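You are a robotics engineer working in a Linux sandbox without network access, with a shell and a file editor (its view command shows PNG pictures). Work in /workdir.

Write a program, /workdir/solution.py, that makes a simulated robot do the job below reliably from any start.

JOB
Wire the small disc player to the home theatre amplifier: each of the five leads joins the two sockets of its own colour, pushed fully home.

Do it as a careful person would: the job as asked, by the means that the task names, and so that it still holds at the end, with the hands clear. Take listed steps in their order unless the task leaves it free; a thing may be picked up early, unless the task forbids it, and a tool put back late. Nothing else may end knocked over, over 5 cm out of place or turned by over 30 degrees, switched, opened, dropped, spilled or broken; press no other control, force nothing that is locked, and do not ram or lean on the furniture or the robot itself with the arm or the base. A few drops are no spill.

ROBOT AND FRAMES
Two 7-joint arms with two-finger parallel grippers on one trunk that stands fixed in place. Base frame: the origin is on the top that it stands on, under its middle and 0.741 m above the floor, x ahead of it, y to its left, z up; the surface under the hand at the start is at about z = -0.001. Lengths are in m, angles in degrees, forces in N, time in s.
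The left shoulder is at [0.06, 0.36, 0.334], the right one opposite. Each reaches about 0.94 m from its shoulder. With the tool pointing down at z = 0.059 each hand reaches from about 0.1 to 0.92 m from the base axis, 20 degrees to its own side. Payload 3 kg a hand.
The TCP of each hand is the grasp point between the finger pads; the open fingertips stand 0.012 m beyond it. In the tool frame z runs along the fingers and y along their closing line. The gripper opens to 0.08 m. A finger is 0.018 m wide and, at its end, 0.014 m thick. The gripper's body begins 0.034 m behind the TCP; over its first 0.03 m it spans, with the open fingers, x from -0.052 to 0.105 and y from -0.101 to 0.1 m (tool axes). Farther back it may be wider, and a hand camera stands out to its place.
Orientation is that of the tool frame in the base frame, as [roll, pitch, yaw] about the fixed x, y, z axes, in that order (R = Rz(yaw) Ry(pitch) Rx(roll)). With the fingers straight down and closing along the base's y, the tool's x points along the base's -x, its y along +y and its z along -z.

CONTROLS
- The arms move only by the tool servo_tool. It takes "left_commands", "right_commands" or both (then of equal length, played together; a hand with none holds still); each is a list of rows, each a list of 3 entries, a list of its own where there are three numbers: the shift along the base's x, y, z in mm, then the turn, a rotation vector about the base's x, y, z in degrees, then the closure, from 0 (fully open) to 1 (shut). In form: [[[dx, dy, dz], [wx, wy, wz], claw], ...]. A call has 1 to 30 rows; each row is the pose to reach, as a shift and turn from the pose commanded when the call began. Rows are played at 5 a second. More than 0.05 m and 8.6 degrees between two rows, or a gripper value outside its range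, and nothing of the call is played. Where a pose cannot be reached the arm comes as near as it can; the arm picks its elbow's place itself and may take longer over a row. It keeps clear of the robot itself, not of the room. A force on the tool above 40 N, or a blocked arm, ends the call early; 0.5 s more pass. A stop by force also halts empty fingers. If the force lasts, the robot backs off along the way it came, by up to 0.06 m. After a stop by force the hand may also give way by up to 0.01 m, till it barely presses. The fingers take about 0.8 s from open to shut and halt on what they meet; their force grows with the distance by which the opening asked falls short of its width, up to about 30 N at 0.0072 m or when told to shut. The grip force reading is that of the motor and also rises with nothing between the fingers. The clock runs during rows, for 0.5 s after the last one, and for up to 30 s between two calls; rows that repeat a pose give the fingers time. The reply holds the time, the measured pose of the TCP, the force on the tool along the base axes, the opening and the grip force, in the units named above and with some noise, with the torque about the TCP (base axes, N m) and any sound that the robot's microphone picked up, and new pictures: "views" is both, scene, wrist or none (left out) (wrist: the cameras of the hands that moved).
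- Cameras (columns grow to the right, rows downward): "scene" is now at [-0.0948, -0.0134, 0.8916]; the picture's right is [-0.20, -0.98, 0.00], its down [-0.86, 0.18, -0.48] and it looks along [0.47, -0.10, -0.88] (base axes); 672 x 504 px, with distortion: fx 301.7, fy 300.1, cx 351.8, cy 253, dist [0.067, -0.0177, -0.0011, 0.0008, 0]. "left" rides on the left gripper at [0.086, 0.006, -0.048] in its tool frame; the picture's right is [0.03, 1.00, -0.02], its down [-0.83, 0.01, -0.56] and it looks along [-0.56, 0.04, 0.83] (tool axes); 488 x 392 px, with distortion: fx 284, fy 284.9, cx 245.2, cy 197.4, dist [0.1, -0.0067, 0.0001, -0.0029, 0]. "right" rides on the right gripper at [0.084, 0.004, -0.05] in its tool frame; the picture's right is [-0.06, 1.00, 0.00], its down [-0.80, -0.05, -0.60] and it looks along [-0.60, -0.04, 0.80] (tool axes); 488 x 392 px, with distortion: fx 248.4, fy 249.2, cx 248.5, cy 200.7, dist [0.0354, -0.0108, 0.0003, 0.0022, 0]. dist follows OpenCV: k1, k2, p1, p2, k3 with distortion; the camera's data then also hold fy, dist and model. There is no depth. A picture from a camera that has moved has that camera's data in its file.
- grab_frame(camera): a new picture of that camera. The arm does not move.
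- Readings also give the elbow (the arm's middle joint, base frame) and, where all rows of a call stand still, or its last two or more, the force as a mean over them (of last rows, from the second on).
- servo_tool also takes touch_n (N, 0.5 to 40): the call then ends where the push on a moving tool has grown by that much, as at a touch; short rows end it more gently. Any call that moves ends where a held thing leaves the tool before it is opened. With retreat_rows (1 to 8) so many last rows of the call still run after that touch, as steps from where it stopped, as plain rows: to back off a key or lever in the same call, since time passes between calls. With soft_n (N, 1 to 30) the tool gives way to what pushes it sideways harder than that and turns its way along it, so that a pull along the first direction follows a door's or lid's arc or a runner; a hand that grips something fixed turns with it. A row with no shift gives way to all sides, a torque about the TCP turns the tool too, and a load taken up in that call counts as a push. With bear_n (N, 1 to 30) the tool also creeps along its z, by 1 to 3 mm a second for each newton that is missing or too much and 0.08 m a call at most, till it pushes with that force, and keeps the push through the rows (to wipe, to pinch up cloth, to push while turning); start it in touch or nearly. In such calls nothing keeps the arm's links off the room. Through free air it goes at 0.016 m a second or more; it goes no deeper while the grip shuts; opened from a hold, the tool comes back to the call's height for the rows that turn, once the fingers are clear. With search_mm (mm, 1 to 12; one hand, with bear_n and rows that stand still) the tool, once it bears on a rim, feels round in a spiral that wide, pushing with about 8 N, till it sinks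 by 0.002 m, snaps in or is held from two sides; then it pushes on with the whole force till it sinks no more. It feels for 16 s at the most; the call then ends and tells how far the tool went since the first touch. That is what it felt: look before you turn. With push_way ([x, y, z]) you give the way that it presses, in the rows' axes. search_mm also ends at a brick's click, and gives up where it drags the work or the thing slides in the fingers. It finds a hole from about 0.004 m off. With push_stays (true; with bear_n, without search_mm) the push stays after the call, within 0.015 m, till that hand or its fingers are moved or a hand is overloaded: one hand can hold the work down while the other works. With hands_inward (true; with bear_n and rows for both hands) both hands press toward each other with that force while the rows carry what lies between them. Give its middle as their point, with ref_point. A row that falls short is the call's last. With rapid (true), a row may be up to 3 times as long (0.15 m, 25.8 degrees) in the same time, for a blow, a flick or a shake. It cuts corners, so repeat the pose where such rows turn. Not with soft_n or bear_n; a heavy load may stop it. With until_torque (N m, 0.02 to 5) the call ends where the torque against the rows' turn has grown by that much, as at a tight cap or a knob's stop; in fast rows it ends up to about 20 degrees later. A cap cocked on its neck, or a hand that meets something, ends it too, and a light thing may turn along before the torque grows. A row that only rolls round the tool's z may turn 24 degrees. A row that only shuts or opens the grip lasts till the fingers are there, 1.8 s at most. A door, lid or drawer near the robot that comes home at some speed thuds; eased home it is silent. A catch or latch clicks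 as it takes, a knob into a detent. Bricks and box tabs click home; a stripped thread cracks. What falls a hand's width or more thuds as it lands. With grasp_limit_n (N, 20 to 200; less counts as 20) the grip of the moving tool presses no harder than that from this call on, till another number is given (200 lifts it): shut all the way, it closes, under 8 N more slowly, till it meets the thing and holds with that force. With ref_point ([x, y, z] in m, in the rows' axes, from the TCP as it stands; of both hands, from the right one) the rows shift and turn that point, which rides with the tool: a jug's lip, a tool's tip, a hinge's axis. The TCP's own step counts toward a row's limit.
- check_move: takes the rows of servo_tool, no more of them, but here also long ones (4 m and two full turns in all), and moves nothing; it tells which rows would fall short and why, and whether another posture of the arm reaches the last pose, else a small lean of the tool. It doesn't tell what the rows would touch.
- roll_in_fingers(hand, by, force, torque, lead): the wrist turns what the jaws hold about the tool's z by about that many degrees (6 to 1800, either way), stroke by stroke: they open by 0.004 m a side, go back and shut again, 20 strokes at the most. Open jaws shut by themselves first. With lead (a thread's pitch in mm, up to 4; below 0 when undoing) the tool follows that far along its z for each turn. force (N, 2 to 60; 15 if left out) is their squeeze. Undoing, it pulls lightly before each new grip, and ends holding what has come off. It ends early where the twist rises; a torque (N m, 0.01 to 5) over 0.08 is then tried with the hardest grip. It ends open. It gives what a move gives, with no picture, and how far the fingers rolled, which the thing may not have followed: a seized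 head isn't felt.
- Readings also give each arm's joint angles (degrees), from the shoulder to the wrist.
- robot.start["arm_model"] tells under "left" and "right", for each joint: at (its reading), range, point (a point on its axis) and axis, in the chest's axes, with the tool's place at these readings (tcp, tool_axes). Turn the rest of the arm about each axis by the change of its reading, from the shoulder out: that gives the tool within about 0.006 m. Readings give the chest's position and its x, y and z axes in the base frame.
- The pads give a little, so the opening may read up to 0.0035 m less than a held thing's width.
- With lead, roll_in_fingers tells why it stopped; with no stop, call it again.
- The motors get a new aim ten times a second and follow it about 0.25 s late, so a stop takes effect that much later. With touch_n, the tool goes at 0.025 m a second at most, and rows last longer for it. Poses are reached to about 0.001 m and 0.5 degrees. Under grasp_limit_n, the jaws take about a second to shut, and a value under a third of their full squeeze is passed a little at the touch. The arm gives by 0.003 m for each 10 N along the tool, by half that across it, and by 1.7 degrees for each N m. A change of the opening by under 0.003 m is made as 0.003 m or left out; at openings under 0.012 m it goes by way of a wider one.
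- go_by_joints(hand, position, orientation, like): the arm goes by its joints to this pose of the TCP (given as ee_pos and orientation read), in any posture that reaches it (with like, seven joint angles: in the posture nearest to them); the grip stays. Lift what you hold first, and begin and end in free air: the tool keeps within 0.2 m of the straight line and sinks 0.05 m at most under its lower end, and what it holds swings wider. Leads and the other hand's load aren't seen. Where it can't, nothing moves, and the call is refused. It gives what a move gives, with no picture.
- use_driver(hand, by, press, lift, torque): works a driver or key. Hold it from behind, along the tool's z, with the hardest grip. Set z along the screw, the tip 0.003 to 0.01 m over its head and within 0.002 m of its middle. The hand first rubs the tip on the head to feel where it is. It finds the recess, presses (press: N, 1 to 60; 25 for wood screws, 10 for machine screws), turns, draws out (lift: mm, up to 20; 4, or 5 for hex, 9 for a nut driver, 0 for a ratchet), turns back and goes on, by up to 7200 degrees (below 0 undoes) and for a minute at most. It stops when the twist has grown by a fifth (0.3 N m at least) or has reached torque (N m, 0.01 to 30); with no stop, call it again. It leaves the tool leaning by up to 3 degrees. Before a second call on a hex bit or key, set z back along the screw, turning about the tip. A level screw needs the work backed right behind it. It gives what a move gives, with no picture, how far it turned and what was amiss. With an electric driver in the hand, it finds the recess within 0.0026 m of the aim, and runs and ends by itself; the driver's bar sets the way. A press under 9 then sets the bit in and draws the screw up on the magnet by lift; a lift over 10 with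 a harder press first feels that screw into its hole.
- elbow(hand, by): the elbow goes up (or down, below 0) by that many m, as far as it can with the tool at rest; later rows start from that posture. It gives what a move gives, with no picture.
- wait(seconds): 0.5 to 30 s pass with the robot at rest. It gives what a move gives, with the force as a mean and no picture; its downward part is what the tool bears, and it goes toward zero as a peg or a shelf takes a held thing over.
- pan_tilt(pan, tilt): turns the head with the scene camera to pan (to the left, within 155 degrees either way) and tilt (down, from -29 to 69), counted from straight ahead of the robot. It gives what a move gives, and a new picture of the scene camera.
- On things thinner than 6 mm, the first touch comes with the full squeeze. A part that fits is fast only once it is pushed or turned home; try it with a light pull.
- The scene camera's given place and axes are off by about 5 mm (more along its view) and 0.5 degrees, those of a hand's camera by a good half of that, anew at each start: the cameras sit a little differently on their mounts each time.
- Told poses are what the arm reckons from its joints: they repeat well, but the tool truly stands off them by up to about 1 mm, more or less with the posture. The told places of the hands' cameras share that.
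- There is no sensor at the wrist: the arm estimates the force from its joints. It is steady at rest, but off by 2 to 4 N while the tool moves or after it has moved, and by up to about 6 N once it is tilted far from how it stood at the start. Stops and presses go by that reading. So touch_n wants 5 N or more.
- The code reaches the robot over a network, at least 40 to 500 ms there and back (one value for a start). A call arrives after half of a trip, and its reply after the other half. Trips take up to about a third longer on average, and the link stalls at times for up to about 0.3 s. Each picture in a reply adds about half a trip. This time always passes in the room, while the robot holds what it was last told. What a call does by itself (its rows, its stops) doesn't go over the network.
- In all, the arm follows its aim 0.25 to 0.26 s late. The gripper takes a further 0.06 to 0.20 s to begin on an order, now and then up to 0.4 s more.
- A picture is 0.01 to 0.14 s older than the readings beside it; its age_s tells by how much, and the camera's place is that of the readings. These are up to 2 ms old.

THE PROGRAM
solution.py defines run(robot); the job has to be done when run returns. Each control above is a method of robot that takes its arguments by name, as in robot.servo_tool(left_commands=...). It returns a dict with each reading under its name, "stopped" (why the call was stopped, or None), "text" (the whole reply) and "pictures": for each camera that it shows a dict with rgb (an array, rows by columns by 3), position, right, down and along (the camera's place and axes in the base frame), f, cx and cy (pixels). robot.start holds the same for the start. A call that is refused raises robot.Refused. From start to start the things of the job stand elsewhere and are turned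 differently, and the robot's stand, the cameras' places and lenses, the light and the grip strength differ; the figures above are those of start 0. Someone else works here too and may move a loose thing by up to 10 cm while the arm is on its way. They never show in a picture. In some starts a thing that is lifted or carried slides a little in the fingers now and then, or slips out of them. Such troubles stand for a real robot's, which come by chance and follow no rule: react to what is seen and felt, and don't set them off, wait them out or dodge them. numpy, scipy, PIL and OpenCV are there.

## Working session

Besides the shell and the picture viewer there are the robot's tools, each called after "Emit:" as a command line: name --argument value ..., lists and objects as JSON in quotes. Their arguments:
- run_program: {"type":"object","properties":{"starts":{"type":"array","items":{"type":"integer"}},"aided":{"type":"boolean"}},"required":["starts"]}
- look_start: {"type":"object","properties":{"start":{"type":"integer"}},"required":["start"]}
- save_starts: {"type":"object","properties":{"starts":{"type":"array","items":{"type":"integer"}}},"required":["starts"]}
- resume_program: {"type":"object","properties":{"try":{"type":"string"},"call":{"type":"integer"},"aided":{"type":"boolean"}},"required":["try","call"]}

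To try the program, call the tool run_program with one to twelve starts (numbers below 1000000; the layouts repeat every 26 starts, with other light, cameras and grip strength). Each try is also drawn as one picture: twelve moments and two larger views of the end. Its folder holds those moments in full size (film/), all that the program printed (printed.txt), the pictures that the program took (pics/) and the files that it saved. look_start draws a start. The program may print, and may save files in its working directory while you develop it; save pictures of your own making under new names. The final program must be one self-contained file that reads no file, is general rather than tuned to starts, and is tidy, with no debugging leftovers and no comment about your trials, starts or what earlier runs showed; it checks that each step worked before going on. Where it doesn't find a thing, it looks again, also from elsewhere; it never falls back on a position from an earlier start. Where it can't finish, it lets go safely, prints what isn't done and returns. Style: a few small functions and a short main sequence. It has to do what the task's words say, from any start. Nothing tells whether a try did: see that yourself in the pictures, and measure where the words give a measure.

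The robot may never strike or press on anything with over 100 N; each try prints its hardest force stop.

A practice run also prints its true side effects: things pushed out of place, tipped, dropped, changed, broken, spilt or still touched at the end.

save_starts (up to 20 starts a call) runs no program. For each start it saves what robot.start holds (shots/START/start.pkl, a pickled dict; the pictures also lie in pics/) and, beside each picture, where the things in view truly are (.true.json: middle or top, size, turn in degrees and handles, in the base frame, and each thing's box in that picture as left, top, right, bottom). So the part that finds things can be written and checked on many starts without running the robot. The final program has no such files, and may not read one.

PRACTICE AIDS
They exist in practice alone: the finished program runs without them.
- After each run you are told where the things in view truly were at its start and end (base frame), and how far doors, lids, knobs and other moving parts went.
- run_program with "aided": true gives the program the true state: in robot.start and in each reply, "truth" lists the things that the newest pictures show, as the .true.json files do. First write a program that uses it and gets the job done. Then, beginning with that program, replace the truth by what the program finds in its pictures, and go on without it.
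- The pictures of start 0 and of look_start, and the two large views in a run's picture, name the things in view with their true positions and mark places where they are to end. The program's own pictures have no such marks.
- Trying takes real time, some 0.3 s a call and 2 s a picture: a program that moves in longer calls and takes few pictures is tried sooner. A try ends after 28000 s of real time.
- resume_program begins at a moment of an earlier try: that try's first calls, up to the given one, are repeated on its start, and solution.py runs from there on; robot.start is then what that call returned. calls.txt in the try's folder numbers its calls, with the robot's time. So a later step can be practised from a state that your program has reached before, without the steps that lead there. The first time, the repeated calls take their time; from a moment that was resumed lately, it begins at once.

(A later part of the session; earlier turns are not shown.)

View /workdir/dev/m.png

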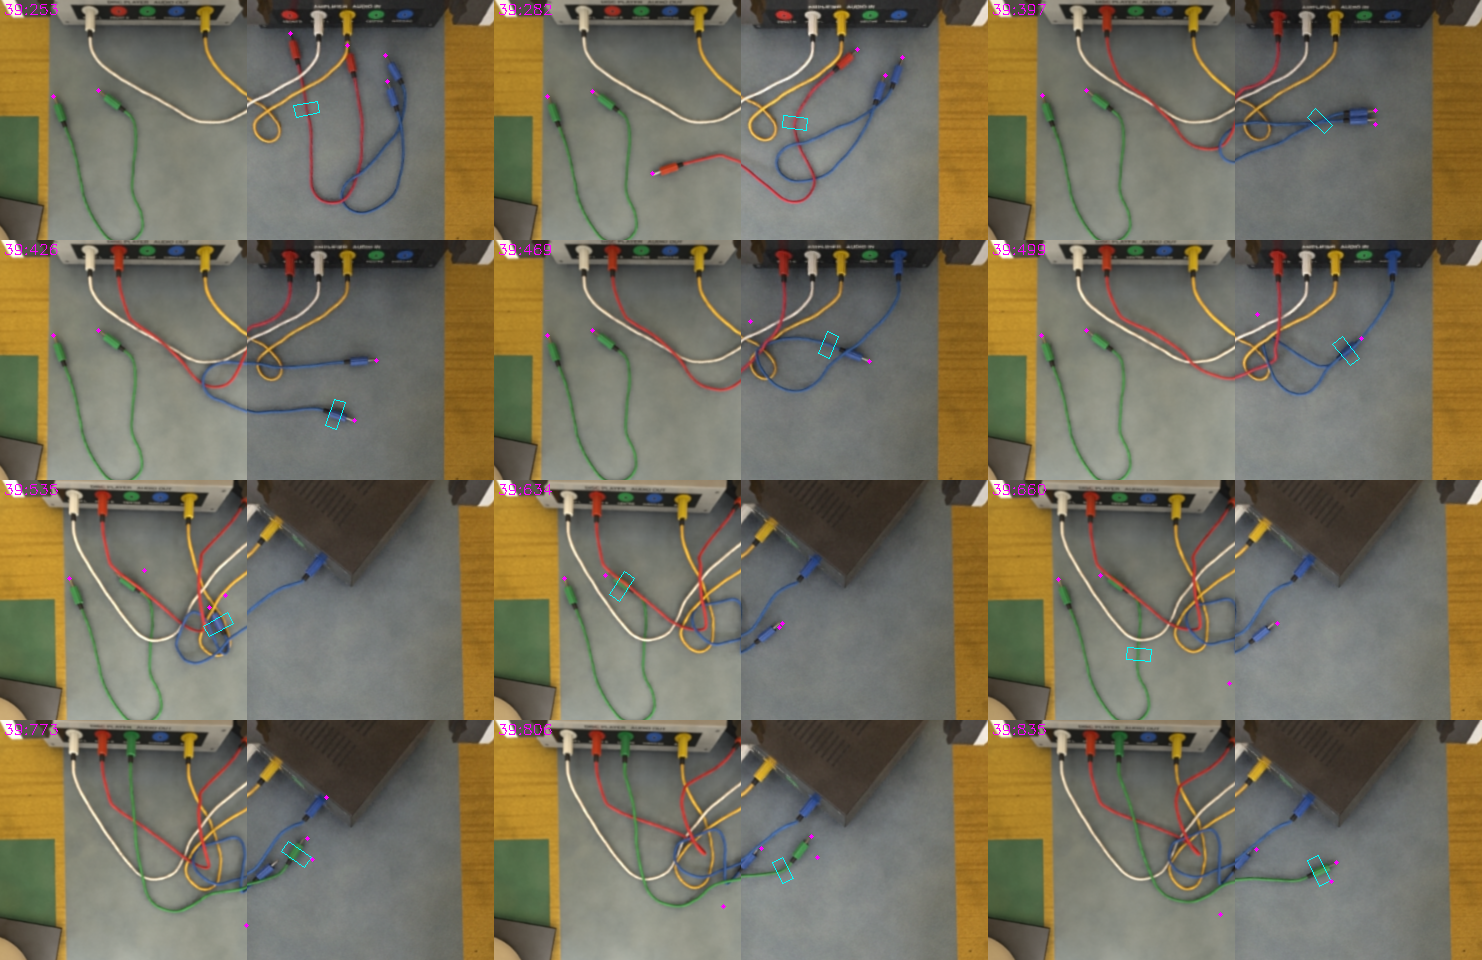

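```bash
cd /workdir/dev && wc -l src/* && cat build.sh && cat src/a_head.py src/b_panel.py
```

```text
  188 src/a_head.py
   93 src/b_panel.py
  106 src/c_arm.py
  110 src/d_plugs.py
  171 src/e_bench.py
  184 src/f_plan.py
  275 src/g_handle.py
   47 src/h_main.py
 1174 total
#!/bin/bash
# build.sh [extra files appended for experiments]
cd /workdir/dev; cat src/*.py > sol.py; cat sol.py "$@" > ../solution.py; python3 -m py_compile ../solution.py; rm -rf ../__pycache__
"""Wire the disc player to the amplifier: five leads, each between the two sockets of its colour.

Both boxes are eased back against the rail behind them, so that they bear the push. Then, plug by
plug: look over the bench, move aside any plug that the next lead would cover, pick a plug up,
measure it and its socket in one picture, push it home and check that it sits flush.

Lengths are in m, angles in degrees, forces in N. A heading is a direction on the bench.
"""
import itertools
from dataclasses import dataclass, field, replace

import cv2
import numpy as np
from scipy import ndimage
from scipy.optimize import linear_sum_assignment
from scipy.spatial import cKDTree
from scipy.spatial.transform import Rotation

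COLOURS = ("red", "green", "blue", "yellow", "white")
TYPICAL_TINT = np.array([1.0, 0.55, 0.5, 1.1, 0.6])
CABLE_TINT = np.array([0.95, 0.55, 0.47, 0.82, 0.6])
UP = np.array([0.0, 0.0, 1.0])

# A plug, along its axis from the middle of its coloured body.
BODY_HALF, BODY_RADIUS = 0.013, 0.0058
BOOT_END, BOOT_RADIUS = -0.022, 0.0034
PIN_END = 0.026
CABLE_RADIUS, CABLE_LENGTH = 0.0018, 0.47
AXIS_HEIGHT, ENTERED, FLUSH = 0.0053, 0.003, 0.003
# A plug whose cable holds its tail up sits off its usual place in the fingers, by this times the sine of its dip.
DIP_SHIFT = np.array([-0.014, 0.0, BODY_HALF])

# A box, roughly; the spacing and height of its sockets are measured.
SOCKET_PITCH, HEIGHT_PER_PITCH, DISC_PER_PITCH = 0.038, 1.052, 0.277
SOCKET_HEIGHT = HEIGHT_PER_PITCH * SOCKET_PITCH
BOX_HALF_WIDTH, BOX_DEPTH, BOX_HEIGHT = 0.135, 0.19, 0.10

# The robot. Leaning ahead keeps the hand's body off the boxes and its camera off the bench.
SHOULDER, WRIST_MIDDLE, WIDE_OPEN, SPREAD = np.array([0.06, 0.36, 0.334]), -45.0, 0.08, 0.076
LEAN, TRAVEL_HEIGHT, CARRY_HEIGHT, GRIP_BACK = 14.0, 0.125, 0.115, 0.0045
PROBES = 0.0017 * np.array([(0, 0), (0, 1), (0, -1), (1, 0), (-1, 0), (0, 2), (1, 1), (-1, 1)])
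GIVE = 0.0003  # how far the arm yields for each newton
MOST_STEPS = 45


class Setback(Exception):
    """A step did not work out; the hand is made free and the bench is looked at anew."""


# ---------------------------------------------------------------- geometry

def along(heading):
    angle = np.radians(heading)
    return np.stack([np.cos(angle), np.sin(angle), np.zeros_like(angle)], axis=-1)


def leftward(heading):
    return along(heading + 90.0)


def heading_of(vector):
    return np.degrees(np.arctan2(vector[..., 1], vector[..., 0]))


def wrapped(angle):
    return (angle + 180.0) % 360.0 - 180.0


def length(vector):
    return np.linalg.norm(vector, axis=-1)


def lattice(*axes):
    """All combinations of the given values, one per row."""
    return np.array(list(itertools.product(*axes)), dtype=float)


def arc(first, last, count):
    """Points on an upright unit circle as (ahead, left, up), counted from its left over its top."""
    return np.roll(along(np.linspace(first, last, count)), 1, axis=-1)


def placed(points, origin, heading):
    """Points given as (ahead, left, up) from one or many places and headings, in the base frame."""
    heading = np.asarray(heading, dtype=float)[..., None]
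    return (np.asarray(origin)[..., None, :] + points[..., :1] * along(heading)
            + points[..., 1:2] * leftward(heading) + points[..., 2:] * UP)


def tool_rotation(heading, lean):
    """Fingers down, leaning ahead by `lean`, with the hand's camera behind them."""
    return Rotation.from_euler("yz", [180.0 - lean, heading], degrees=True)


def climb(score, guesses, steps, halvings=5):
    """The parameters with the highest score near the best of the guesses, and that score."""
    guesses = np.atleast_2d(guesses)
    best = guesses[np.argmax(score(guesses))]
    moves = lattice(*[(0, -step, step) if step else (0,) for step in steps])
    for _ in range(12 * halvings):
        scores = score(best + moves)
        best = best + moves[np.argmax(scores)]
        if np.argmax(scores) == 0:
            moves, halvings = moves / 2, halvings - 1
            if halvings == 0:
                break
    return best, float(scores.max())


# ---------------------------------------------------------------- pictures

class View:
    """A picture and the place it was taken from."""

    def __init__(self, picture, correction=0.0):
        self.origin = np.asarray(picture["position"]) + correction
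        self.axes = np.array([picture["right"], picture["down"], picture["along"]]).T
        self.focal = picture["f"], picture.get("fy", picture["f"])
        self.centre = picture["cx"], picture["cy"]
        self.distortion = picture.get("dist", np.zeros(5))
        self.rgb = cv2.GaussianBlur(np.asarray(picture["rgb"], dtype=np.float32), (0, 0), 0.6)

    def pixels(self, points):
        local = ((points - self.origin) @ self.axes).astype(np.float32)
        depth = np.maximum(local[..., 2], 1e-3)
        x, y = np.clip(local[..., 0] / depth, -1.6, 1.6), np.clip(local[..., 1] / depth, -1.3, 1.3)
        k1, k2, p1, p2, k3 = map(float, self.distortion)
        r2 = x * x + y * y
        gain = 1 + r2 * (k1 + r2 * (k2 + r2 * k3))
        column = self.focal[0] * (x * gain + 2 * p1 * x * y + p2 * (r2 + 2 * x * x)) + self.centre[0]
        row = self.focal[1] * (y * gain + 2 * p2 * x * y + p1 * (r2 + 2 * y * y)) + self.centre[1]
        return column, row

    def colour(self, points):
        """The colour seen toward each point; not a number where it is out of the picture."""
        column, row = (np.float32(part).reshape(-1, points.shape[-2]) for part in self.pixels(points))
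        seen = cv2.remap(self.rgb, column, row, cv2.INTER_LINEAR, borderValue=(np.nan,) * 3)
        return seen.reshape(points.shape)

    def brightness(self, points):
        return self.colour(points).max(axis=-1)

    def blank(self, corners):
        """Strike out the part of the picture that a convex body covers."""
        outline = cv2.convexHull(np.stack(self.pixels(corners), axis=-1).astype(np.int32))
        cv2.fillConvexPoly(self.rgb, outline, (np.nan,) * 3)


def tints(rgb):
    """How red, green, blue, yellow and white each colour is, on a logarithmic scale."""
    r, g, b = np.moveaxis(np.log(rgb + 10.0), -1, 0)
    return np.stack([r - np.maximum(g, b), g - np.maximum(r, b), b - np.maximum(r, g),
                     np.minimum(r, g) - b, np.minimum(np.minimum(r, g), b)], axis=-1)


def hue(rgb):
    """The index in COLOURS that each colour is most like; all greys count as white."""
    strengths = tints(np.nan_to_num(rgb)) / TYPICAL_TINT
    strengths[..., 4] = 0.4
    return np.argmax(strengths, axis=-1)


def contrast(bright, dark):
    """A score for each stretch of an edge, in which no single strong stretch prevails."""
    step = np.nan_to_num(bright - dark) / 40.0
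    return np.sign(step) * np.log1p(np.abs(step))


def camera_offset(view, arm):
    """How far the camera sits from its told place (tool axes), by the black pads on the white fingers."""
    position, rotation, half = arm.position, arm.rotation, arm.gap / 2
    side = [(0.009, half + 0.0100, z, 0, 1, 0) for z in np.linspace(-0.005, 0.009, 10)]
    top = [(x, half + 0.0088, -0.0055, 0, 0, -1) for x in np.linspace(-0.005, 0.008, 10)]
    outline = np.array(side + top)
    outline = np.vstack([outline, outline * (1, -1, 1, 1, -1, 1)])
    edge, outward = position + rotation.apply(outline[:, :3]), rotation.apply(outline[:, 3:])

    def score(offsets, reach):
        points = edge - rotation.apply(offsets)[:, None]
        return contrast(view.brightness(points + reach * outward),
                        view.brightness(points - reach * outward)).mean(axis=1)

    span = np.linspace(-0.0075, 0.0075, 11)
    offset, _ = climb(lambda o: score(o, 0.0015), lattice(span, span, span), [0.001] * 3, 2)
    return climb(lambda o: score(o, 0.0004), offset + lattice(*[span / 5] * 3), [0.0003] * 3, 4)[0]



# ---------------------------------------------------------------- socket panels

@dataclass
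class Panel:
    """The row of five sockets on a box: its middle socket and the heading into the box."""
    middle: np.ndarray
    heading: float
    pitch: float = SOCKET_PITCH
    colours: tuple = ()
    filled: set = field(default_factory=set)
    home: set = field(default_factory=set)

    @property
    def oversize(self):
        """By what share this set of things is larger than usual."""
        return self.pitch / SOCKET_PITCH - 1

    def socket(self, colour):
        return self.middle + leftward(self.heading) * self.pitch * (2 - self.colours.index(colour))


def spot_panels(view):
    """The rows of five coloured spots on black in a view from afar, the left one first."""
    cell = 0.003
    x, y = np.meshgrid(np.arange(0.1, 0.9, cell), np.arange(-0.7, 0.7, cell))
    ground = np.stack([x, y, np.full_like(x, SOCKET_HEIGHT - 0.004)], axis=-1)
    level = np.log(np.nan_to_num(view.brightness(ground), nan=255.0) + 10)
    spots = level - ndimage.grey_opening(level, size=13)
    peaks = (spots == ndimage.maximum_filter(spots, size=7)) & (spots > 0.2)
    candidates = ground[peaks][np.argsort(-spots[peaks])[:150]]
    row = lattice([0], np.linspace(2.5, -2.5, 11), [0])

    def score(poses):
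        rgb = view.colour(placed(row * poses[:, 4, None, None], poses[:, :3], poses[:, 3]))
        light, tint = np.log(rgb.max(axis=-1) + 10), tints(rgb[:, 1::2])[..., :4]
        rise = light[:, 1::2] - np.maximum(light[:, :-1:2], light[:, 2::2])
        variety = np.minimum(tint.max(axis=1) - np.median(tint, axis=1), 0.5).mean(axis=1)
        return np.nan_to_num(np.minimum(rise, 0.6).mean(axis=1) + rise.min(axis=1) / 2 + variety)

    headings = np.arange(-75.0, 76.0, 3.0)
    poses = np.array([(*point, heading, SOCKET_PITCH) for point in candidates for heading in headings])
    panels = []
    while len(poses) and len(panels) < 2:
        pose, quality = climb(score, poses, [0.002, 0.002, 0, 1.5, 0.001], 3)
        if quality < 0.6:
            break
        panels.append(Panel(pose[:3], pose[3]))
        poses = poses[length(poses[:, :3] - pose[:3]) > 0.2]
    return sorted(panels, key=lambda panel: -panel.middle @ leftward(panels[0].heading))


def disc_scores(view, panel, poses, reach):
    """For each pose (middle, heading, pitch), how well each of the five discs shows; a plug hides the lower rim."""
    rim = np.tile(arc(0, 340, 18), (5, 1))
    centres = np.repeat(lattice([0], np.arange(2, -3, -1), [0]), 18, axis=0)
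    edge = (centres + DISC_PER_PITCH * rim) * poses[:, 4, None, None]
    inner, outer = (view.colour(placed(edge + out * rim, poses[:, :3], poses[:, 3])).reshape(-1, 5, 18, 3)
                    for out in (-reach, reach))
    edges = contrast(inner.max(axis=-1), outer.max(axis=-1))
    scores = edges.mean(axis=2)
    for k, colour in enumerate(panel.colours):
        shown = slice(10 if colour in panel.filled else 18)
        coloured = (hue(inner[:, k, shown]) == COLOURS.index(colour)).mean(axis=1)
        scores[:, k] = edges[:, k, shown].mean(axis=1) * np.minimum(3 * coloured, 1)
    return scores


def fit_panel(panel, views, doubt, shift_only=False):
    """Move a panel to where it shows, within `doubt` of its last place. Tells whether enough discs show."""
    def refine(guesses, reach, halvings):
        steps = np.array([1, 1, 0, 0, 0] if shift_only else [1, 1, 1, 700, 0.2 * (len(views) > 1)]) * reach / 2
        return climb(lambda poses: sum(disc_scores(view, panel, poses, reach).mean(axis=1) for view in views),
                     guesses, steps, halvings)

    last, span = np.array([*panel.middle, panel.heading, panel.pitch]), np.arange(-doubt, doubt + 1e-6, 0.004)
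    turn = 0 if shift_only else 4 * np.ceil(60 * doubt)
    rough = [refine(last + lattice(span, span, [0], [by], [0]), 0.003, 1)[0] for by in np.arange(-turn, turn + 1, 4)]
    fits = [refine(guess, 0.0015, 2) for guess in [last, *rough]]
    pose, _ = refine(max(fits, key=lambda fit: fit[1])[0], 0.0006, 4)
    shows = np.sum(disc_scores(views[0], panel, pose[None], 0.0015) > 0.25) >= (2 if shift_only else 3)
    if shows:
        panel.middle, panel.heading, panel.pitch = pose[:3], pose[3], pose[4]
    return shows


def socket_colours(panel, views):
    """The colours of the sockets from left to right."""
    ring = lattice([0], [-0.005, 0.005], [-0.005, 0.005])
    centres = placed(lattice([0], np.arange(2, -3, -1) * panel.pitch, [0]), panel.middle, panel.heading)
    tint = tints(np.nanmedian([view.colour(placed(ring, centres, panel.heading)) for view in views], axis=(0, 2)))
    return tuple(COLOURS[k] for k in linear_sum_assignment(np.nan_to_num(tint), maximize=True)[1])
```

```bash
cd /workdir/dev && cat src/c_arm.py src/d_plugs.py
```

```text
# ---------------------------------------------------------------- arms

class Arm:
    """One arm and its newest readings. Poses are a position, a heading and a lean."""

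    def __init__(self, robot, side):
        self.robot, self.side, self.sign = robot, side, 1 if side == "left" else -1
        self.shoulder = SHOULDER * (1, self.sign, 1)
        self.opening, self.parked = WIDE_OPEN, False
        self.read(robot.start)
        self.camera_offset = camera_offset(View(robot.start["pictures"][side]), self)

    def read(self, reply):
        self.position, self.force, self.elbow, self.gap = (
            np.array(reply[f"{self.side}_{name}"]) for name in ("ee_pos", "wrist_force", "elbow", "finger_gap"))
        self.rotation = Rotation.from_euler("xyz", reply[f"{self.side}_orientation"], degrees=True)
        _, across, fingers = self.rotation.as_matrix().T
        self.heading = self.unwound(self.position, heading_of(across) - 90.0)
        self.lean = np.degrees(np.arctan2(fingers @ along(self.heading), -fingers[2]))
        return reply

    @property
    def holding(self):
        return self.opening == 0 and self.gap > 0.0008

    def wrist_turn(self, position, heading):
        """Roughly the angle of the last joint, within half a turn of the middle of its range."""
        turn = self.sign * (heading - heading_of(position - self.shoulder))
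        return wrapped(turn - WRIST_MIDDLE) + WRIST_MIDDLE

    def unwound(self, position, heading):
        return heading_of(position - self.shoulder) + self.sign * self.wrist_turn(position, heading)

    def strain(self, position, heading):
        """How awkward a pose near the bench is for this arm; above 1 it is out of reach."""
        radius = length((position - 0.05 * along(heading) - self.shoulder)[..., :2])
        return np.maximum(np.abs(radius - 0.53) / 0.24, np.abs(self.wrist_turn(position, heading) - WRIST_MIDDLE) / 155)

    def move(self, position=None, heading=None, lean=None, opening=None, step=0.04, hold=0, **guards):
        """Go straight to a pose; what is left out stays as it is. Gives the last reply."""
        self.opening, self.parked = self.opening if opening is None else opening, False
        turning = heading is not None
        goal = np.array([*(self.position if position is None else position), self.heading, self.lean])
        if turning:
            goal[3:] = self.unwound(goal[:3], heading), lean
        while True:
            here = np.array([*self.position, self.heading, self.lean])
            count = int(np.ceil(max(length((goal - here)[:3]) / step, length((goal - here)[3:]) / 7.0, 0.5)))
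            rows = [[(1000 * (pose[:3] - self.position)).tolist(),
                     (turning * (tool_rotation(*pose[3:]) * self.rotation.inv()).as_rotvec(degrees=True)).tolist(),
                     1 - self.opening / WIDE_OPEN] for pose in np.linspace(here, goal, count + 1)[1:25]]
            commands = {f"{self.side}_commands": rows + rows[-1:] * hold}
            reply = self.read(self.robot.servo_tool(**commands, **guards))
            if reply["stopped"] or count == len(rows):
                return reply

    def reach(self, position, heading, lean, **options):
        """A move through free air, which has to arrive."""
        if self.move(position, heading, lean, **options)["stopped"] or length(position - self.position) > 0.012:
            raise Setback(f"the {self.side} hand did not get where it was sent")
        if abs((self.elbow - self.shoulder) @ leftward(heading_of(position - self.shoulder))) > 0.07:
            self.read(self.robot.elbow(hand=self.side, by=0.2))

    def press(self, direction, distance, force, step=0.001):
        """Creep on till something pushes back with that force. Gives the replies."""
        start, replies = self.position, []
        for _ in range(8):
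            left, spare = distance - (self.position - start) @ direction, force + min(self.force @ direction, 0.0)
            if replies and (replies[-1]["stopped"] or left < 0.002 or spare < 4):
                break
            goal = self.position + min(left, 23.5 * step) * direction
            replies.append(self.move(goal, step=step, touch_n=max(spare, 5.0)))
        return replies

    def swing(self, position, heading, lean):
        """A long way through free air, ending with the elbow up."""
        like = [-self.sign * heading_of(position - self.shoulder), 0, 0, 130, 0, 50, self.wrist_turn(position, heading)]
        orientation = tool_rotation(heading, lean).as_euler("xyz", degrees=True)
        self.parked = False
        try:
            reply = self.robot.go_by_joints(hand=self.side, position=position.tolist(),
                                            orientation=orientation.tolist(), like=np.array(like).tolist())
        except self.robot.Refused:
            return self.reach(position, heading, lean)
        if self.read(reply)["stopped"]:
            raise Setback(f"the {self.side} arm was stopped on its way")

    def park(self, toward):
        """Hold the hand level: above the other arm's wrist, below any shelf."""
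        bearing = heading_of(toward - self.shoulder)
        if not self.parked:
            self.swing(self.shoulder + 0.53 * along(bearing) + 0.25 * UP, bearing, 75.0)
        self.parked = True

    def look(self, past_fingers=True):
        """A picture taken at rest; as a rule with the fingers struck out."""
        self.move()
        picture = self.robot.grab_frame(camera=self.side)["pictures"][self.side]
        view = View(picture, self.rotation.apply(self.camera_offset))
        finger = lattice([-0.012, 0.012], [self.gap / 2 - 0.002, self.gap / 2 + 0.017], [-0.034, 0.014])
        finger[2::4, 1] += 0.017
        for side in (-1, 1) * past_fingers:
            view.blank(self.position + self.rotation.apply(finger * (1, side, 1)))
        return view


# ---------------------------------------------------------------- loose plugs

@dataclass
class Plug:
    """A loose plug, how clearly it shows (0: not at all), and its cable's course from `hidden` behind its boot."""
    colour: str
    middle: np.ndarray
    heading: float
    quality: float
    cable: np.ndarray = None
    hidden: float = 0.0

    def outline(self):
        body = lattice(np.linspace(-BODY_HALF, BODY_HALF, 9), [-0.005, 0.005], [0])
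        axis = lattice(np.linspace(BOOT_END, PIN_END, 16), [0], [0])
        return placed(np.vstack([body, axis]), self.middle, self.heading)


class Chart:
    """A view redrawn from straight above, as how far each lead's colour stands out from the bench."""

    def __init__(self, view, centre, half_size, cell=0.001):
        self.view, self.corner, self.cell = view, centre - (half_size, half_size, 0), cell
        steps = np.arange(0, 2 * half_size, cell)
        self.ground = self.corner + np.stack(np.meshgrid(steps, steps, [0.0], indexing="ij"), axis=-1)[:, :, 0]
        rgb = view.colour(self.ground)
        self.seen = ~np.isnan(rgb[..., 0])
        coarse = rgb[::5, ::5]
        coarse = coarse[tuple(ndimage.distance_transform_edt(~self.seen[::5, ::5], return_indices=True)[1])]
        bench = cv2.resize(ndimage.median_filter(coarse, size=(11, 11, 1)), rgb.shape[:2])
        gain = np.log(rgb.max(axis=-1) + 10) - np.log(bench.max(axis=-1) + 10)
        tint, plain = tints(rgb), tints(bench)
        plain[..., 4] = np.maximum(plain[..., 4], np.log(0.75 * bench[..., 1] + 10))
        self.tint, excess = np.nan_to_num(tint), np.minimum(tint, tint - plain)
        excess[..., 4] -= np.maximum(tint[..., :4].max(axis=-1) - 0.2, 0)
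        self.layers = np.nan_to_num(np.dstack([excess / TYPICAL_TINT, -gain / 0.7])).astype(np.float32)

    def at(self, layer, points):
        cells = np.moveaxis((points - self.corner)[..., :2] / self.cell, -1, 0)
        return ndimage.map_coordinates(layer, cells, order=1)

    def plug_scores(self, colour, poses):
        """How like a plug each pose (x, y, heading) looks: a coloured body, a black boot, then the cable."""
        tint, dark = self.layers[..., COLOURS.index(colour)], self.layers[..., 5]

        def mean(layer, ahead, aside):
            points = placed(lattice(ahead, aside, [0]) / 1000, poses * (1, 1, 0), poses[:, 2])
            return np.tanh(np.maximum(self.at(layer, points), 0)).mean(axis=1)

        body = np.minimum(mean(tint, [2, 5, 8, 11.5], [-4, -2, 2, 4]), mean(tint, [-2, -5, -8, -11.5], [-4, -2, 2, 4]))
        around = mean(tint, [-11, -6, 0, 6, 11], [-7.5, 7.5]) + mean(tint, [-18, -15, 15, 18], [-4, 4])
        boot, cable = mean(dark, [-20.5, -18, -15.5], [-1.2, 1.2]), mean(tint, [-26, -29, -32], [0])
        return body - around / 2 + (np.minimum(boot, body) + np.minimum(cable, body)) / 2

    def plugs(self, colour):
        """The few most plug-like things of this colour."""
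        thick = ndimage.uniform_filter(np.minimum(self.layers[..., COLOURS.index(colour)], 1), 11)[::3, ::3]
        places = self.ground[::3, ::3][thick > 0.25][np.argsort(-thick[thick > 0.25])[:500]]
        guesses = (places[:, None] * (1, 1, 0) + lattice([0], [0], np.arange(0, 360, 12))).reshape(-1, 3)
        scores, found = self.plug_scores(colour, guesses), []
        while len(found) < 4 and np.any(scores > 0.45):
            best = guesses[np.argmax(scores)]
            pose, quality = climb(lambda poses: self.plug_scores(colour, poses), best, [0.001, 0.001, 3], 3)
            found.append(Plug(colour, np.array([*pose[:2], self.corner[2]]), wrapped(pose[2]), quality))
            scores[length((guesses - best)[:, :2]) < 0.009] = 0
        return found

    def cables(self):
        """For each colour, points on the thin lines of that colour."""
        tint, disc = self.tint / CABLE_TINT, cv2.getStructuringElement(cv2.MORPH_ELLIPSE, (9, 9))
        ridges = np.dstack([cv2.morphologyEx(tint[..., k], cv2.MORPH_TOPHAT, disc) for k in range(5)])
        ridges = np.minimum(ridges, self.layers[..., :5] + (0.2, 0.2, 0.3, 0.1, 0))[::2, ::2]
        ridges[..., 4] = np.minimum(ridges[..., 4], 0.36)
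        found = ridges.max(axis=-1) > 0.35
        return {colour: self.ground[::2, ::2][found & (ridges.argmax(axis=-1) == k)] for k, colour in enumerate(COLOURS)}

    def remoteness(self, points):
        """How far each point lies from below the camera; very far where the camera does not see it."""
        return length((points - self.view.origin)[:, :2]) + (self.at(np.float32(self.seen), points) < 0.5)


def follow(points, start, heading, span):
    """A course in centimetre steps along the cable that leaves this place, as far as its points go."""
    tree, turns = cKDTree(points[:, :2]), np.arange(-48.0, 49.0, 6.0)

    def nearness(places):
        return np.exp(-(tree.query(places[..., :2], k=3)[0].mean(axis=-1) / 0.003) ** 2)

    paths, headings, scores = start[None, None], np.array([heading]), np.zeros(1)
    for _ in range(round(span / 0.01)):
        headings, paths = (headings[:, None] + turns).ravel(), np.repeat(paths, len(turns), axis=0)
        stretch = placed(lattice([0.005, 0.01], [0], [0]), paths[:, -1], headings)
        fresh = length(paths - stretch[:, -1:]).min(axis=1) > 0.006
        scores = (scores[:, None] - (turns / 60) ** 2).ravel() + fresh * nearness(stretch).mean(axis=1)
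        best = np.argsort(-scores)[:150]
        paths, headings, scores = np.hstack([paths, stretch[:, -1:]])[best], headings[best], scores[best]
    return paths[0, :max(np.argmax(np.cumsum(nearness(paths[0]) - 0.35)) + 1, 4)]


def distinct(plugs, count):
    """The best few of these sightings that are convincing and not of the same plug."""
    kept = []
    for plug in sorted(plugs, key=lambda plug: -plug.quality):
        if plug.quality > 0.75 and not any(
                abs((plug.middle - other.middle) @ leftward(other.heading)) < 0.009
                and length(plug.middle - other.middle) < 0.02 for other in kept):
            kept.append(plug)
    return kept[:count]
```

```bash
cd /workdir/dev && cat src/e_bench.py src/f_plan.py
```

```text
# ---------------------------------------------------------------- the boxes

class Bench:
    """The two arms, and what is known of the two boxes and the top they stand on."""

    def __init__(self, robot):
        self.robot = robot
        self.arms = [Arm(robot, "left"), Arm(robot, "right")]
        self.panels, self.top = [], 0.0
        self.plugs, self.cables = [], {}
        self.tried = {colour: [] for colour in COLOURS}

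    @property
    def heading(self):
        return np.mean([panel.heading for panel in self.panels])

    def point(self, ahead, left, up):
        """A place counted from the top, midway between the two rows of sockets."""
        middle = np.mean([panel.middle for panel in self.panels], axis=0) * (1, 1, 0)
        return middle + ahead * along(self.heading) + left * leftward(self.heading) + (self.top + up) * UP

    def above(self, point, height):
        return np.array([point[0], point[1], self.top + height])

    def open_panels(self, colour):
        return [panel for panel in self.panels if colour not in panel.filled]

    def ends(self, colour):
        return [plug for plug in self.plugs if plug.colour == colour]

    def undone(self):
        return [colour for colour in COLOURS if sum(colour in panel.home for panel in self.panels) < 2]

    def left_of_middle(self, points):
        return (points - self.point(0, 0, 0)) @ leftward(self.heading)

    def side(self, panel):
        return 1 if panel is self.panels[0] else -1

    def queue(self):
        """The leads yet to wire: a begun one, then those that will cover fewest loose plugs; a failing one waits."""
        def turn(colour):
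            left, right = (self.left_of_middle(panel.socket(colour)) for panel in self.panels)
            others = np.array([self.left_of_middle(plug.middle) for plug in self.plugs if plug.colour != colour])
            covered = np.interp(np.minimum(left - others, others - right), [-0.03, 0.07], [0, 1]).sum()
            tries = len(self.tried[colour])
            return tries // 6, not tries and len(self.open_panels(colour)) == 2, covered

        return sorted(filter(self.open_panels, COLOURS), key=turn)

    def take_arm(self, arm):
        for other in self.arms:
            if other is not arm:
                other.park(self.point(0, 0.2 * other.sign, 0))
        return arm


def find_boxes(bench):
    """Spot both rows of sockets with the head camera, turning the head if they do not show."""
    bench.panels = spot_panels(View(bench.robot.start["pictures"]["scene"]))
    for pan, tilt in ((0, 60), (-25, 55), (25, 55), (0, 45)):
        if len(bench.panels) == 2:
            return
        for arm in bench.arms:
            arm.swing(np.array([0.42, 0.42 * arm.sign, 0.36]), 0.0, 0.0)
        bench.panels = spot_panels(View(bench.robot.pan_tilt(pan=pan, tilt=tilt)["pictures"]["scene"]))
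    if len(bench.panels) < 2:
        raise Setback("the two rows of sockets were not found")


def measure_boxes(bench):
    """Look at each row of sockets from two sides: its place, its spacing and its colours."""
    arm = bench.take_arm(min(bench.arms, key=lambda arm: max(
        arm.strain(panel.middle - 0.085 * along(panel.heading), panel.heading) for panel in bench.panels)))
    for panel in bench.panels:
        views = []
        for side in (0.035, -0.035):
            place = panel.middle - 0.085 * along(panel.heading) + side * leftward(panel.heading)
            arm.swing(bench.above(place, TRAVEL_HEIGHT), panel.heading, LEAN)
            views.append(arm.look())
        if not fit_panel(panel, views, 0.055):
            raise Setback("a row of sockets does not show from near by")
        panel.colours = socket_colours(panel, views)
    bench.top = np.mean([panel.middle[2] - HEIGHT_PER_PITCH * panel.pitch for panel in bench.panels])


def raise_hands(bench, ahead=-0.11, aside=0.16, lean=-25.0):
    """Each hand goes to look down on its own half of the bench."""
    for arm in sorted(bench.arms, key=lambda arm: arm.parked):
        arm.swing(bench.point(ahead, aside * arm.sign, 0.26), bench.heading, lean)


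def chart_of(bench, view, centre, half_size):
    """What a view shows of the top, without the boxes and the plugs in them."""
    for panel in bench.panels:
        view.blank(placed(lattice([0, BOX_DEPTH], [-BOX_HALF_WIDTH, BOX_HALF_WIDTH], [-SOCKET_HEIGHT, 0.03]),
                          panel.middle, panel.heading))
        for colour in panel.filled:
            view.blank(placed(lattice([-0.028, 0], *[[-0.008, 0.008]] * 2), panel.socket(colour), panel.heading))
    return Chart(view, bench.above(centre, AXIS_HEIGHT), half_size)


def cable_points(bench, charts):
    """Where each cable runs, by the camera that is nearest; close to a socket it hangs in the air."""
    parts = {colour: [] for colour in COLOURS}
    for chart in charts:
        for colour, points in chart.cables().items():
            points = points[chart.remoteness(points) < np.min([c.remoteness(points) for c in charts], axis=0) + 0.02]
            for panel in bench.panels:
                if colour in panel.filled:
                    rise = np.interp(length(points - panel.socket(colour)), [0.06, 0.17], [SOCKET_HEIGHT - AXIS_HEIGHT, 0])
                    rays = chart.view.origin - points
                    points = points + rays * (rise / rays[:, 2])[:, None]
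            parts[colour].append(points)
    return {colour: np.vstack(parts[colour]) for colour in COLOURS}


def far_end(bench, colour, start, heading):
    """The end that a lead's cable leads to from this place, even if its plug is hidden.

    The course from a plug that shows at that end is cut short where it has strayed onto the near half.
    """
    start = min(bench.cables[colour], key=lambda point: length((point - start)[:2]), default=start)
    course = follow(bench.cables[colour], bench.above(start, AXIS_HEIGHT), heading, CABLE_LENGTH - 0.06)
    for plug in bench.ends(colour) if len(bench.open_panels(colour)) == 1 else []:
        strayed = [k for k in range(6, len(plug.cable)) if length(course[:32 - k] - plug.cable[k]).min() < 0.008]
        plug.cable = plug.cable[:min(strayed, default=None)]
    heading, hidden = heading_of(course[-1] - course[-3]), CABLE_LENGTH - 0.02 - 0.01 * len(course)
    loose_part = course[::-1][:max(len(course) - 17, 2)]
    return Plug(colour, course[-1] - BOOT_END * along(heading), heading, 0.0, loose_part, hidden)


def trace_lead(bench, colour):
    """Follow a lead's cable from each end that is known, and add the end that this brings to light."""
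    ends, plugged = bench.ends(colour), [panel for panel in bench.panels if colour in panel.filled]
    for plug in ends:
        boot = plug.middle + BOOT_END * along(plug.heading)
        plug.cable = follow(bench.cables[colour], boot, plug.heading + 180, 0.25)
    if plugged:
        boot = plugged[0].socket(colour) + (BOOT_END - BODY_HALF) * along(plugged[0].heading)
        bench.plugs.append(far_end(bench, colour, boot, plugged[0].heading + 180))
    elif len(ends) == 1:
        other = far_end(bench, colour, ends[0].cable[0], ends[0].heading + 180)
        bench.plugs += [other] * (other.hidden < 0.13)
    elif not ends and len(bench.cables[colour]):
        inner = bench.cables[colour][len(bench.cables[colour]) // 2]
        tip = min((far_end(bench, colour, inner, way) for way in range(0, 360, 60)), key=lambda end: end.hidden)
        bench.plugs.append(far_end(bench, colour, tip.cable[0], tip.heading + 180))


def survey(bench):
    """Find the boxes, the cables and the loose plugs; from further places too if the next lead lacks a plug."""
    charts, sightings = [], {colour: [] for colour in bench.queue()}
    for ahead, aside, lean in ((-0.11, 0.16, -25.0), (-0.16, 0.16, -42.0), (-0.08, 0.24, -20.0)):
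        raise_hands(bench, ahead, aside, lean)
        for arm, panel in zip(bench.arms, bench.panels):
            view = arm.look()
            if len(charts) < 2 and not fit_panel(panel, [view], 0.012):
                fit_panel(panel, [view], 0.11)
            charts.append(chart_of(bench, view, bench.point(-0.17, aside * arm.sign, 0), 0.3))
            for colour, seen in sightings.items():
                seen += charts[-1].plugs(colour)
        bench.plugs = [plug for colour, seen in sightings.items()
                       for plug in distinct(seen, len(bench.open_panels(colour)))]
        if all(len(bench.ends(colour)) == len(bench.open_panels(colour)) for colour in bench.queue()[:1]):
            break
    bench.cables = cable_points(bench, charts)
    for colour in sightings:
        trace_lead(bench, colour)


# ---------------------------------------------------------------- planning

# Points on the fingers, the body and the camera of a hand, in tool axes.
HAND = np.vstack([lattice([-0.009, 0.009], [-0.024, 0, 0.024], [0.012, -0.01]),
                  lattice([-0.032, 0.032], np.linspace(-0.1, 0.1, 11), [-0.034, -0.07, -0.11]),
                  lattice([-0.052, 0.07, 0.105], [-0.045, 0, 0.045], [-0.045, -0.08])])
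FORBIDDEN = 100.0
MOST_SLACK = 0.18  # a longer tail than this does not lie down straight


@dataclass
class Grip:
    """Where an arm takes a lead: by the plug's body, or by the cable `slack` behind the plug's middle."""
    arm: Arm
    spot: np.ndarray
    heading: float
    slack: float = 0.0
    lean: float = LEAN
    opening: float = 0.018
    cost: float = 0.0
    about: float = 0.0  # 180 where the hand faces away from the plug
    halfway: bool = False


def tip_drop(lean):
    """How far the fingertips reach below the grasp point."""
    return 0.012 * np.cos(np.radians(lean)) + 0.009 * np.sin(np.radians(lean))


def hand_room(bench, spots, headings, lean):
    """How far a hand that touches the top there stays from the boxes, their plugs and the robot's stand."""
    blocks = [(np.array([0.0, y, 0.0]), 0.0, (x, half, 1.0))
              for x, y, half in ((0.07, 0, 0.06), (0.16, SHOULDER[1], 0.11), (0.16, -SHOULDER[1], 0.11))]
    for panel in bench.panels:
        blocks.append((panel.middle + BOX_DEPTH / 2 * along(panel.heading), panel.heading,
                       (BOX_DEPTH / 2, BOX_HALF_WIDTH, BOX_HEIGHT - SOCKET_HEIGHT)))
        blocks += [(panel.socket(colour), panel.heading, (0.04, 0.008, 0.006)) for colour in panel.filled]
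    hand = placed(tool_rotation(0, lean).apply(HAND), spots * (1, 1, 0) + (bench.top + tip_drop(lean)) * UP, headings)
    return np.min([(np.abs((hand - centre) @ np.array([along(heading), leftward(heading), UP]).T) - half_size)
                   .max(axis=-1).min(axis=-1) for centre, heading, half_size in blocks], axis=0)


def clutter_around(bench, plug):
    """Everything on the bench but this plug and the first stretch of its cable."""
    own = np.vstack([plug.outline(), *np.linspace(plug.cable[:-1], plug.cable[1:], 5)])
    cables = np.vstack(list(bench.cables.values()))
    foreign = cables[cKDTree(own[:, :2]).query(cables[:, :2])[0] > 0.0045]
    others = [other.outline() for other in bench.plugs if other.quality and other is not plug]
    return cKDTree(np.vstack([foreign, *others])[:, :2])


def finger_room(clutter, spots, headings, opening):
    """How far the open fingers stay from the clutter."""
    footprint = lattice(np.linspace(-0.008, 0.009, 7), np.linspace(-1, 1, 15) * (opening / 2 + 0.012), [0])
    return clutter.query(placed(footprint, spots, headings)[..., :2], distance_upper_bound=0.04)[0].min(axis=-1)


def curl(bench, panel, turn):
    """How near this turn of a plug that is bound for this box comes to putting a loop in its cable; 1 is too near."""
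    return np.abs(bench.side(panel) * turn + 45) / 185


def carrying_strain(bench, arm, spots, headings, panel, colour):
    """How awkward it is for this arm to take a plug from there to its socket."""
    goal = panel.socket(colour) - 0.05 * along(panel.heading), panel.heading
    turn = arm.unwound(*goal) - arm.unwound(spots, headings)
    return np.maximum(np.maximum(arm.strain(spots, headings), arm.strain(*goal)), curl(bench, panel, turn))


def possible_grips(bench, plug, panel):
    """Ways to take this end. Cheapest is the plug's body if it lies free, then a free bit of cable near it."""
    clutter, tried, grips = clutter_around(bench, plug), bench.tried[plug.colour], []
    for arm in bench.arms:
        if plug.quality:
            grips.append(Grip(arm, plug.middle - GRIP_BACK * along(plug.heading), plug.heading))
        for k, skew, about in itertools.product(range(2, len(plug.cable) - 1), (0, -25, 25), (0, 180)):
            heading = heading_of(plug.cable[k - 1] - plug.cable[k + 1]) + skew + about
            slack = plug.hidden + 0.01 * k - BOOT_END
            cost = np.interp(slack, [0, 0.13, 0.3], [1.8, 2.8, 6]) + abs(skew) / 50 + about / 150
            grips.append(Grip(arm, plug.cable[k], heading, slack, 0.0, 0.012, cost, about))
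    for grip in grips:
        room = finger_room(clutter, grip.spot, grip.heading, grip.opening)
        if grip.slack:
            strain = grip.arm.strain(grip.spot, grip.heading)
            grip.cost += np.interp(room, [0.002, 0.008], [0.8, 0]) + 0.5 * len(tried)
        else:
            strain = carrying_strain(bench, grip.arm, grip.spot, grip.heading, panel, plug.colour)
        grip.cost += (strain + 5 * (room < 0.0028) + 5 * sum(length(grip.spot - spot) < 0.015 for spot in tried)
                      + FORBIDDEN * (strain > 1 or hand_room(bench, grip.spot, grip.heading, grip.lean) < 0.005))
    return [grip for grip in grips if grip.cost < FORBIDDEN]


def destination(bench, plug):
    """The box for this end. The left strand of a loose lead goes to the left box, so that no loop forms."""
    panels, ends = bench.open_panels(plug.colour), bench.ends(plug.colour)
    if len(panels) == 1:
        return panels[0]
    centre = np.median(np.vstack([bench.cables[plug.colour], plug.cable]), axis=0)
    weights = np.arange(min(16, *(len(end.cable) for end in ends))) ** 2
    own, other, *_ = [np.average(end.cable[:len(weights)], axis=0, weights=weights)
                      for end in sorted(ends, key=lambda end: end is not plug)] + [centre]
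    onward = np.mean([end.middle for end in ends], axis=0) - centre if len(ends) == 2 else 0.0
    left = leftward(heading_of(onward + 0.05 * along(bench.heading)))
    return panels[0] if (own - other) @ left > 0 else panels[1]


def upset(bench, panel, colour, loose_end):
    """How badly a lead's loose end would be crossed, and how badly dragged, by plugging the other into this box."""
    way = panel.socket(colour) - loose_end
    apart = way @ leftward(bench.heading) * bench.side(panel)
    return np.interp(apart, [0.01, 0.07], [6, 0]), np.interp(length(way), [0.3, 0.36], [0, 5])


def next_step(bench):
    """The plug to deal with next, its box and its grip; None if there is none.

    Where neither end of a lead can go in first without upsetting the other, one is laid halfway to its socket.
    """
    for colour in bench.queue():
        ends, upsets = bench.ends(colour), np.zeros((2, 2))
        panels = [destination(bench, end) for end in ends]
        if len(ends) == len(bench.open_panels(colour)) == 2:
            upsets = np.array([upset(bench, panel, colour, end.middle) for panel, end in zip(panels, ends[::-1])])
        halfway = upsets.sum(axis=1).min() > 1.5 and len(bench.tried[colour]) < 3
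        steps = [(grip.cost + crossing + (0 if halfway else dragging), end, panel, replace(grip, halfway=halfway))
                 for end, panel, (crossing, dragging) in zip(ends, panels, upsets)
                 for grip in possible_grips(bench, end, panel)]
        if steps:
            return min(steps, key=lambda step: step[0])[1:]
    return None


def lift_allowed(bench, plug, grip, spots):
    """How high a held lead can go above these spots without pulling on its plugged end; 0 if too far off."""
    heights = np.full(spots.shape[:-1], np.clip(0.09 + 0.8 * grip.slack, TRAVEL_HEIGHT, 0.22))
    for panel in bench.panels:
        if plug.colour in panel.filled:
            away = length((spots - panel.socket(plug.colour) + 0.035 * along(panel.heading))[..., :2])
            spare = (0.78 * (CABLE_LENGTH - grip.slack)) ** 2 - away ** 2
            heights = np.minimum(heights, (spare > 0) * (SOCKET_HEIGHT + np.sqrt(np.abs(spare))))
    return heights


def tangle_costs(bench, plug, panel, grip, spots, middles, headings):
    """How likely a lead that is laid down like this is to cross itself or to rest on the leads that are wired."""
    costs = np.abs(wrapped(headings - heading_of(middles - plug.cable[:17][-1]))) / 60
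    costs += 4 * (curl(bench, panel, grip.arm.unwound(spots, headings + grip.about) - grip.arm.heading) > 1)
    other_panel = bench.panels[panel is bench.panels[0]]
    if plug.colour in other_panel.filled or grip.halfway:
        other_ends = [other_panel.socket(plug.colour)]
    else:
        other_ends = [end.middle for end in bench.ends(plug.colour) if end is not plug]
    for other_end, places in itertools.product(other_ends, (spots, middles)):
        costs += np.interp((places - other_end) @ leftward(bench.heading) * bench.side(panel), [0, 0.07], [3, 0])
    if grip.halfway:
        costs += upset(bench, other_panel, plug.colour, middles)[1]
    wired = [bench.cables[colour] for colour in COLOURS if not bench.open_panels(colour)]
    if wired:
        stretch = np.linspace(middles, spots - 0.05 * along(headings), 12)[..., :2]
        room = cKDTree(np.vstack(wired)[:, :2]).query(stretch, distance_upper_bound=0.02)[0].min(axis=0)
        costs += np.interp(room, [0.008, 0.02], [2, 0])
    return costs


def free_place(bench, plug, panel, grip):
    """A spot to lay a held lead down at and a heading for its plug, so that the plug is easy to pick up."""
    poses = lattice(np.arange(-0.32, -0.08, 0.015), np.arange(-0.33, 0.34, 0.015), np.arange(-80, 81, 20))
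    spots, headings = placed(poses * (1, 1, 0), bench.point(0, 0, 0), bench.heading), bench.heading + poses[:, 2]
    middles, facings = spots + min(grip.slack, MOST_SLACK) * along(headings), headings + grip.about
    clutter, asides = clutter_around(bench, plug), bench.left_of_middle(middles)
    strain = np.min([carrying_strain(bench, arm, middles, headings, panel, plug.colour) for arm in bench.arms], axis=0)
    barred = (hand_room(bench, spots, facings, grip.lean) < 0.02) | (grip.arm.strain(spots, facings) > 0.95)
    costs = (np.interp(finger_room(clutter, middles, headings, 0.018), [0, 0.012, 0.04], [5, 1.5, 0])
             + np.interp(finger_room(clutter, spots, headings, grip.opening), [0, 0.01], [0.7, 0])
             + np.interp(hand_room(bench, middles, headings, LEAN), [0.01, 0.02, 0.05], [6, 1, 0])
             + np.interp(strain, [0.7, 1], [0, 3]) + 3 * (np.abs(asides) > 0.27)
             + 4 * np.abs(asides - bench.left_of_middle(panel.socket(plug.colour)))
             + 5 * length((spots - grip.arm.position)[:, :2])
             + np.interp(lift_allowed(bench, plug, grip, spots), [0.06, TRAVEL_HEIGHT], [FORBIDDEN, 0])
             + sum(length(spots - spot) < 0.03 for spot in bench.tried[plug.colour])
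             + tangle_costs(bench, plug, panel, grip, spots, middles, headings) + FORBIDDEN * barred)
    return spots[np.argmin(costs)], headings[np.argmin(costs)]
```

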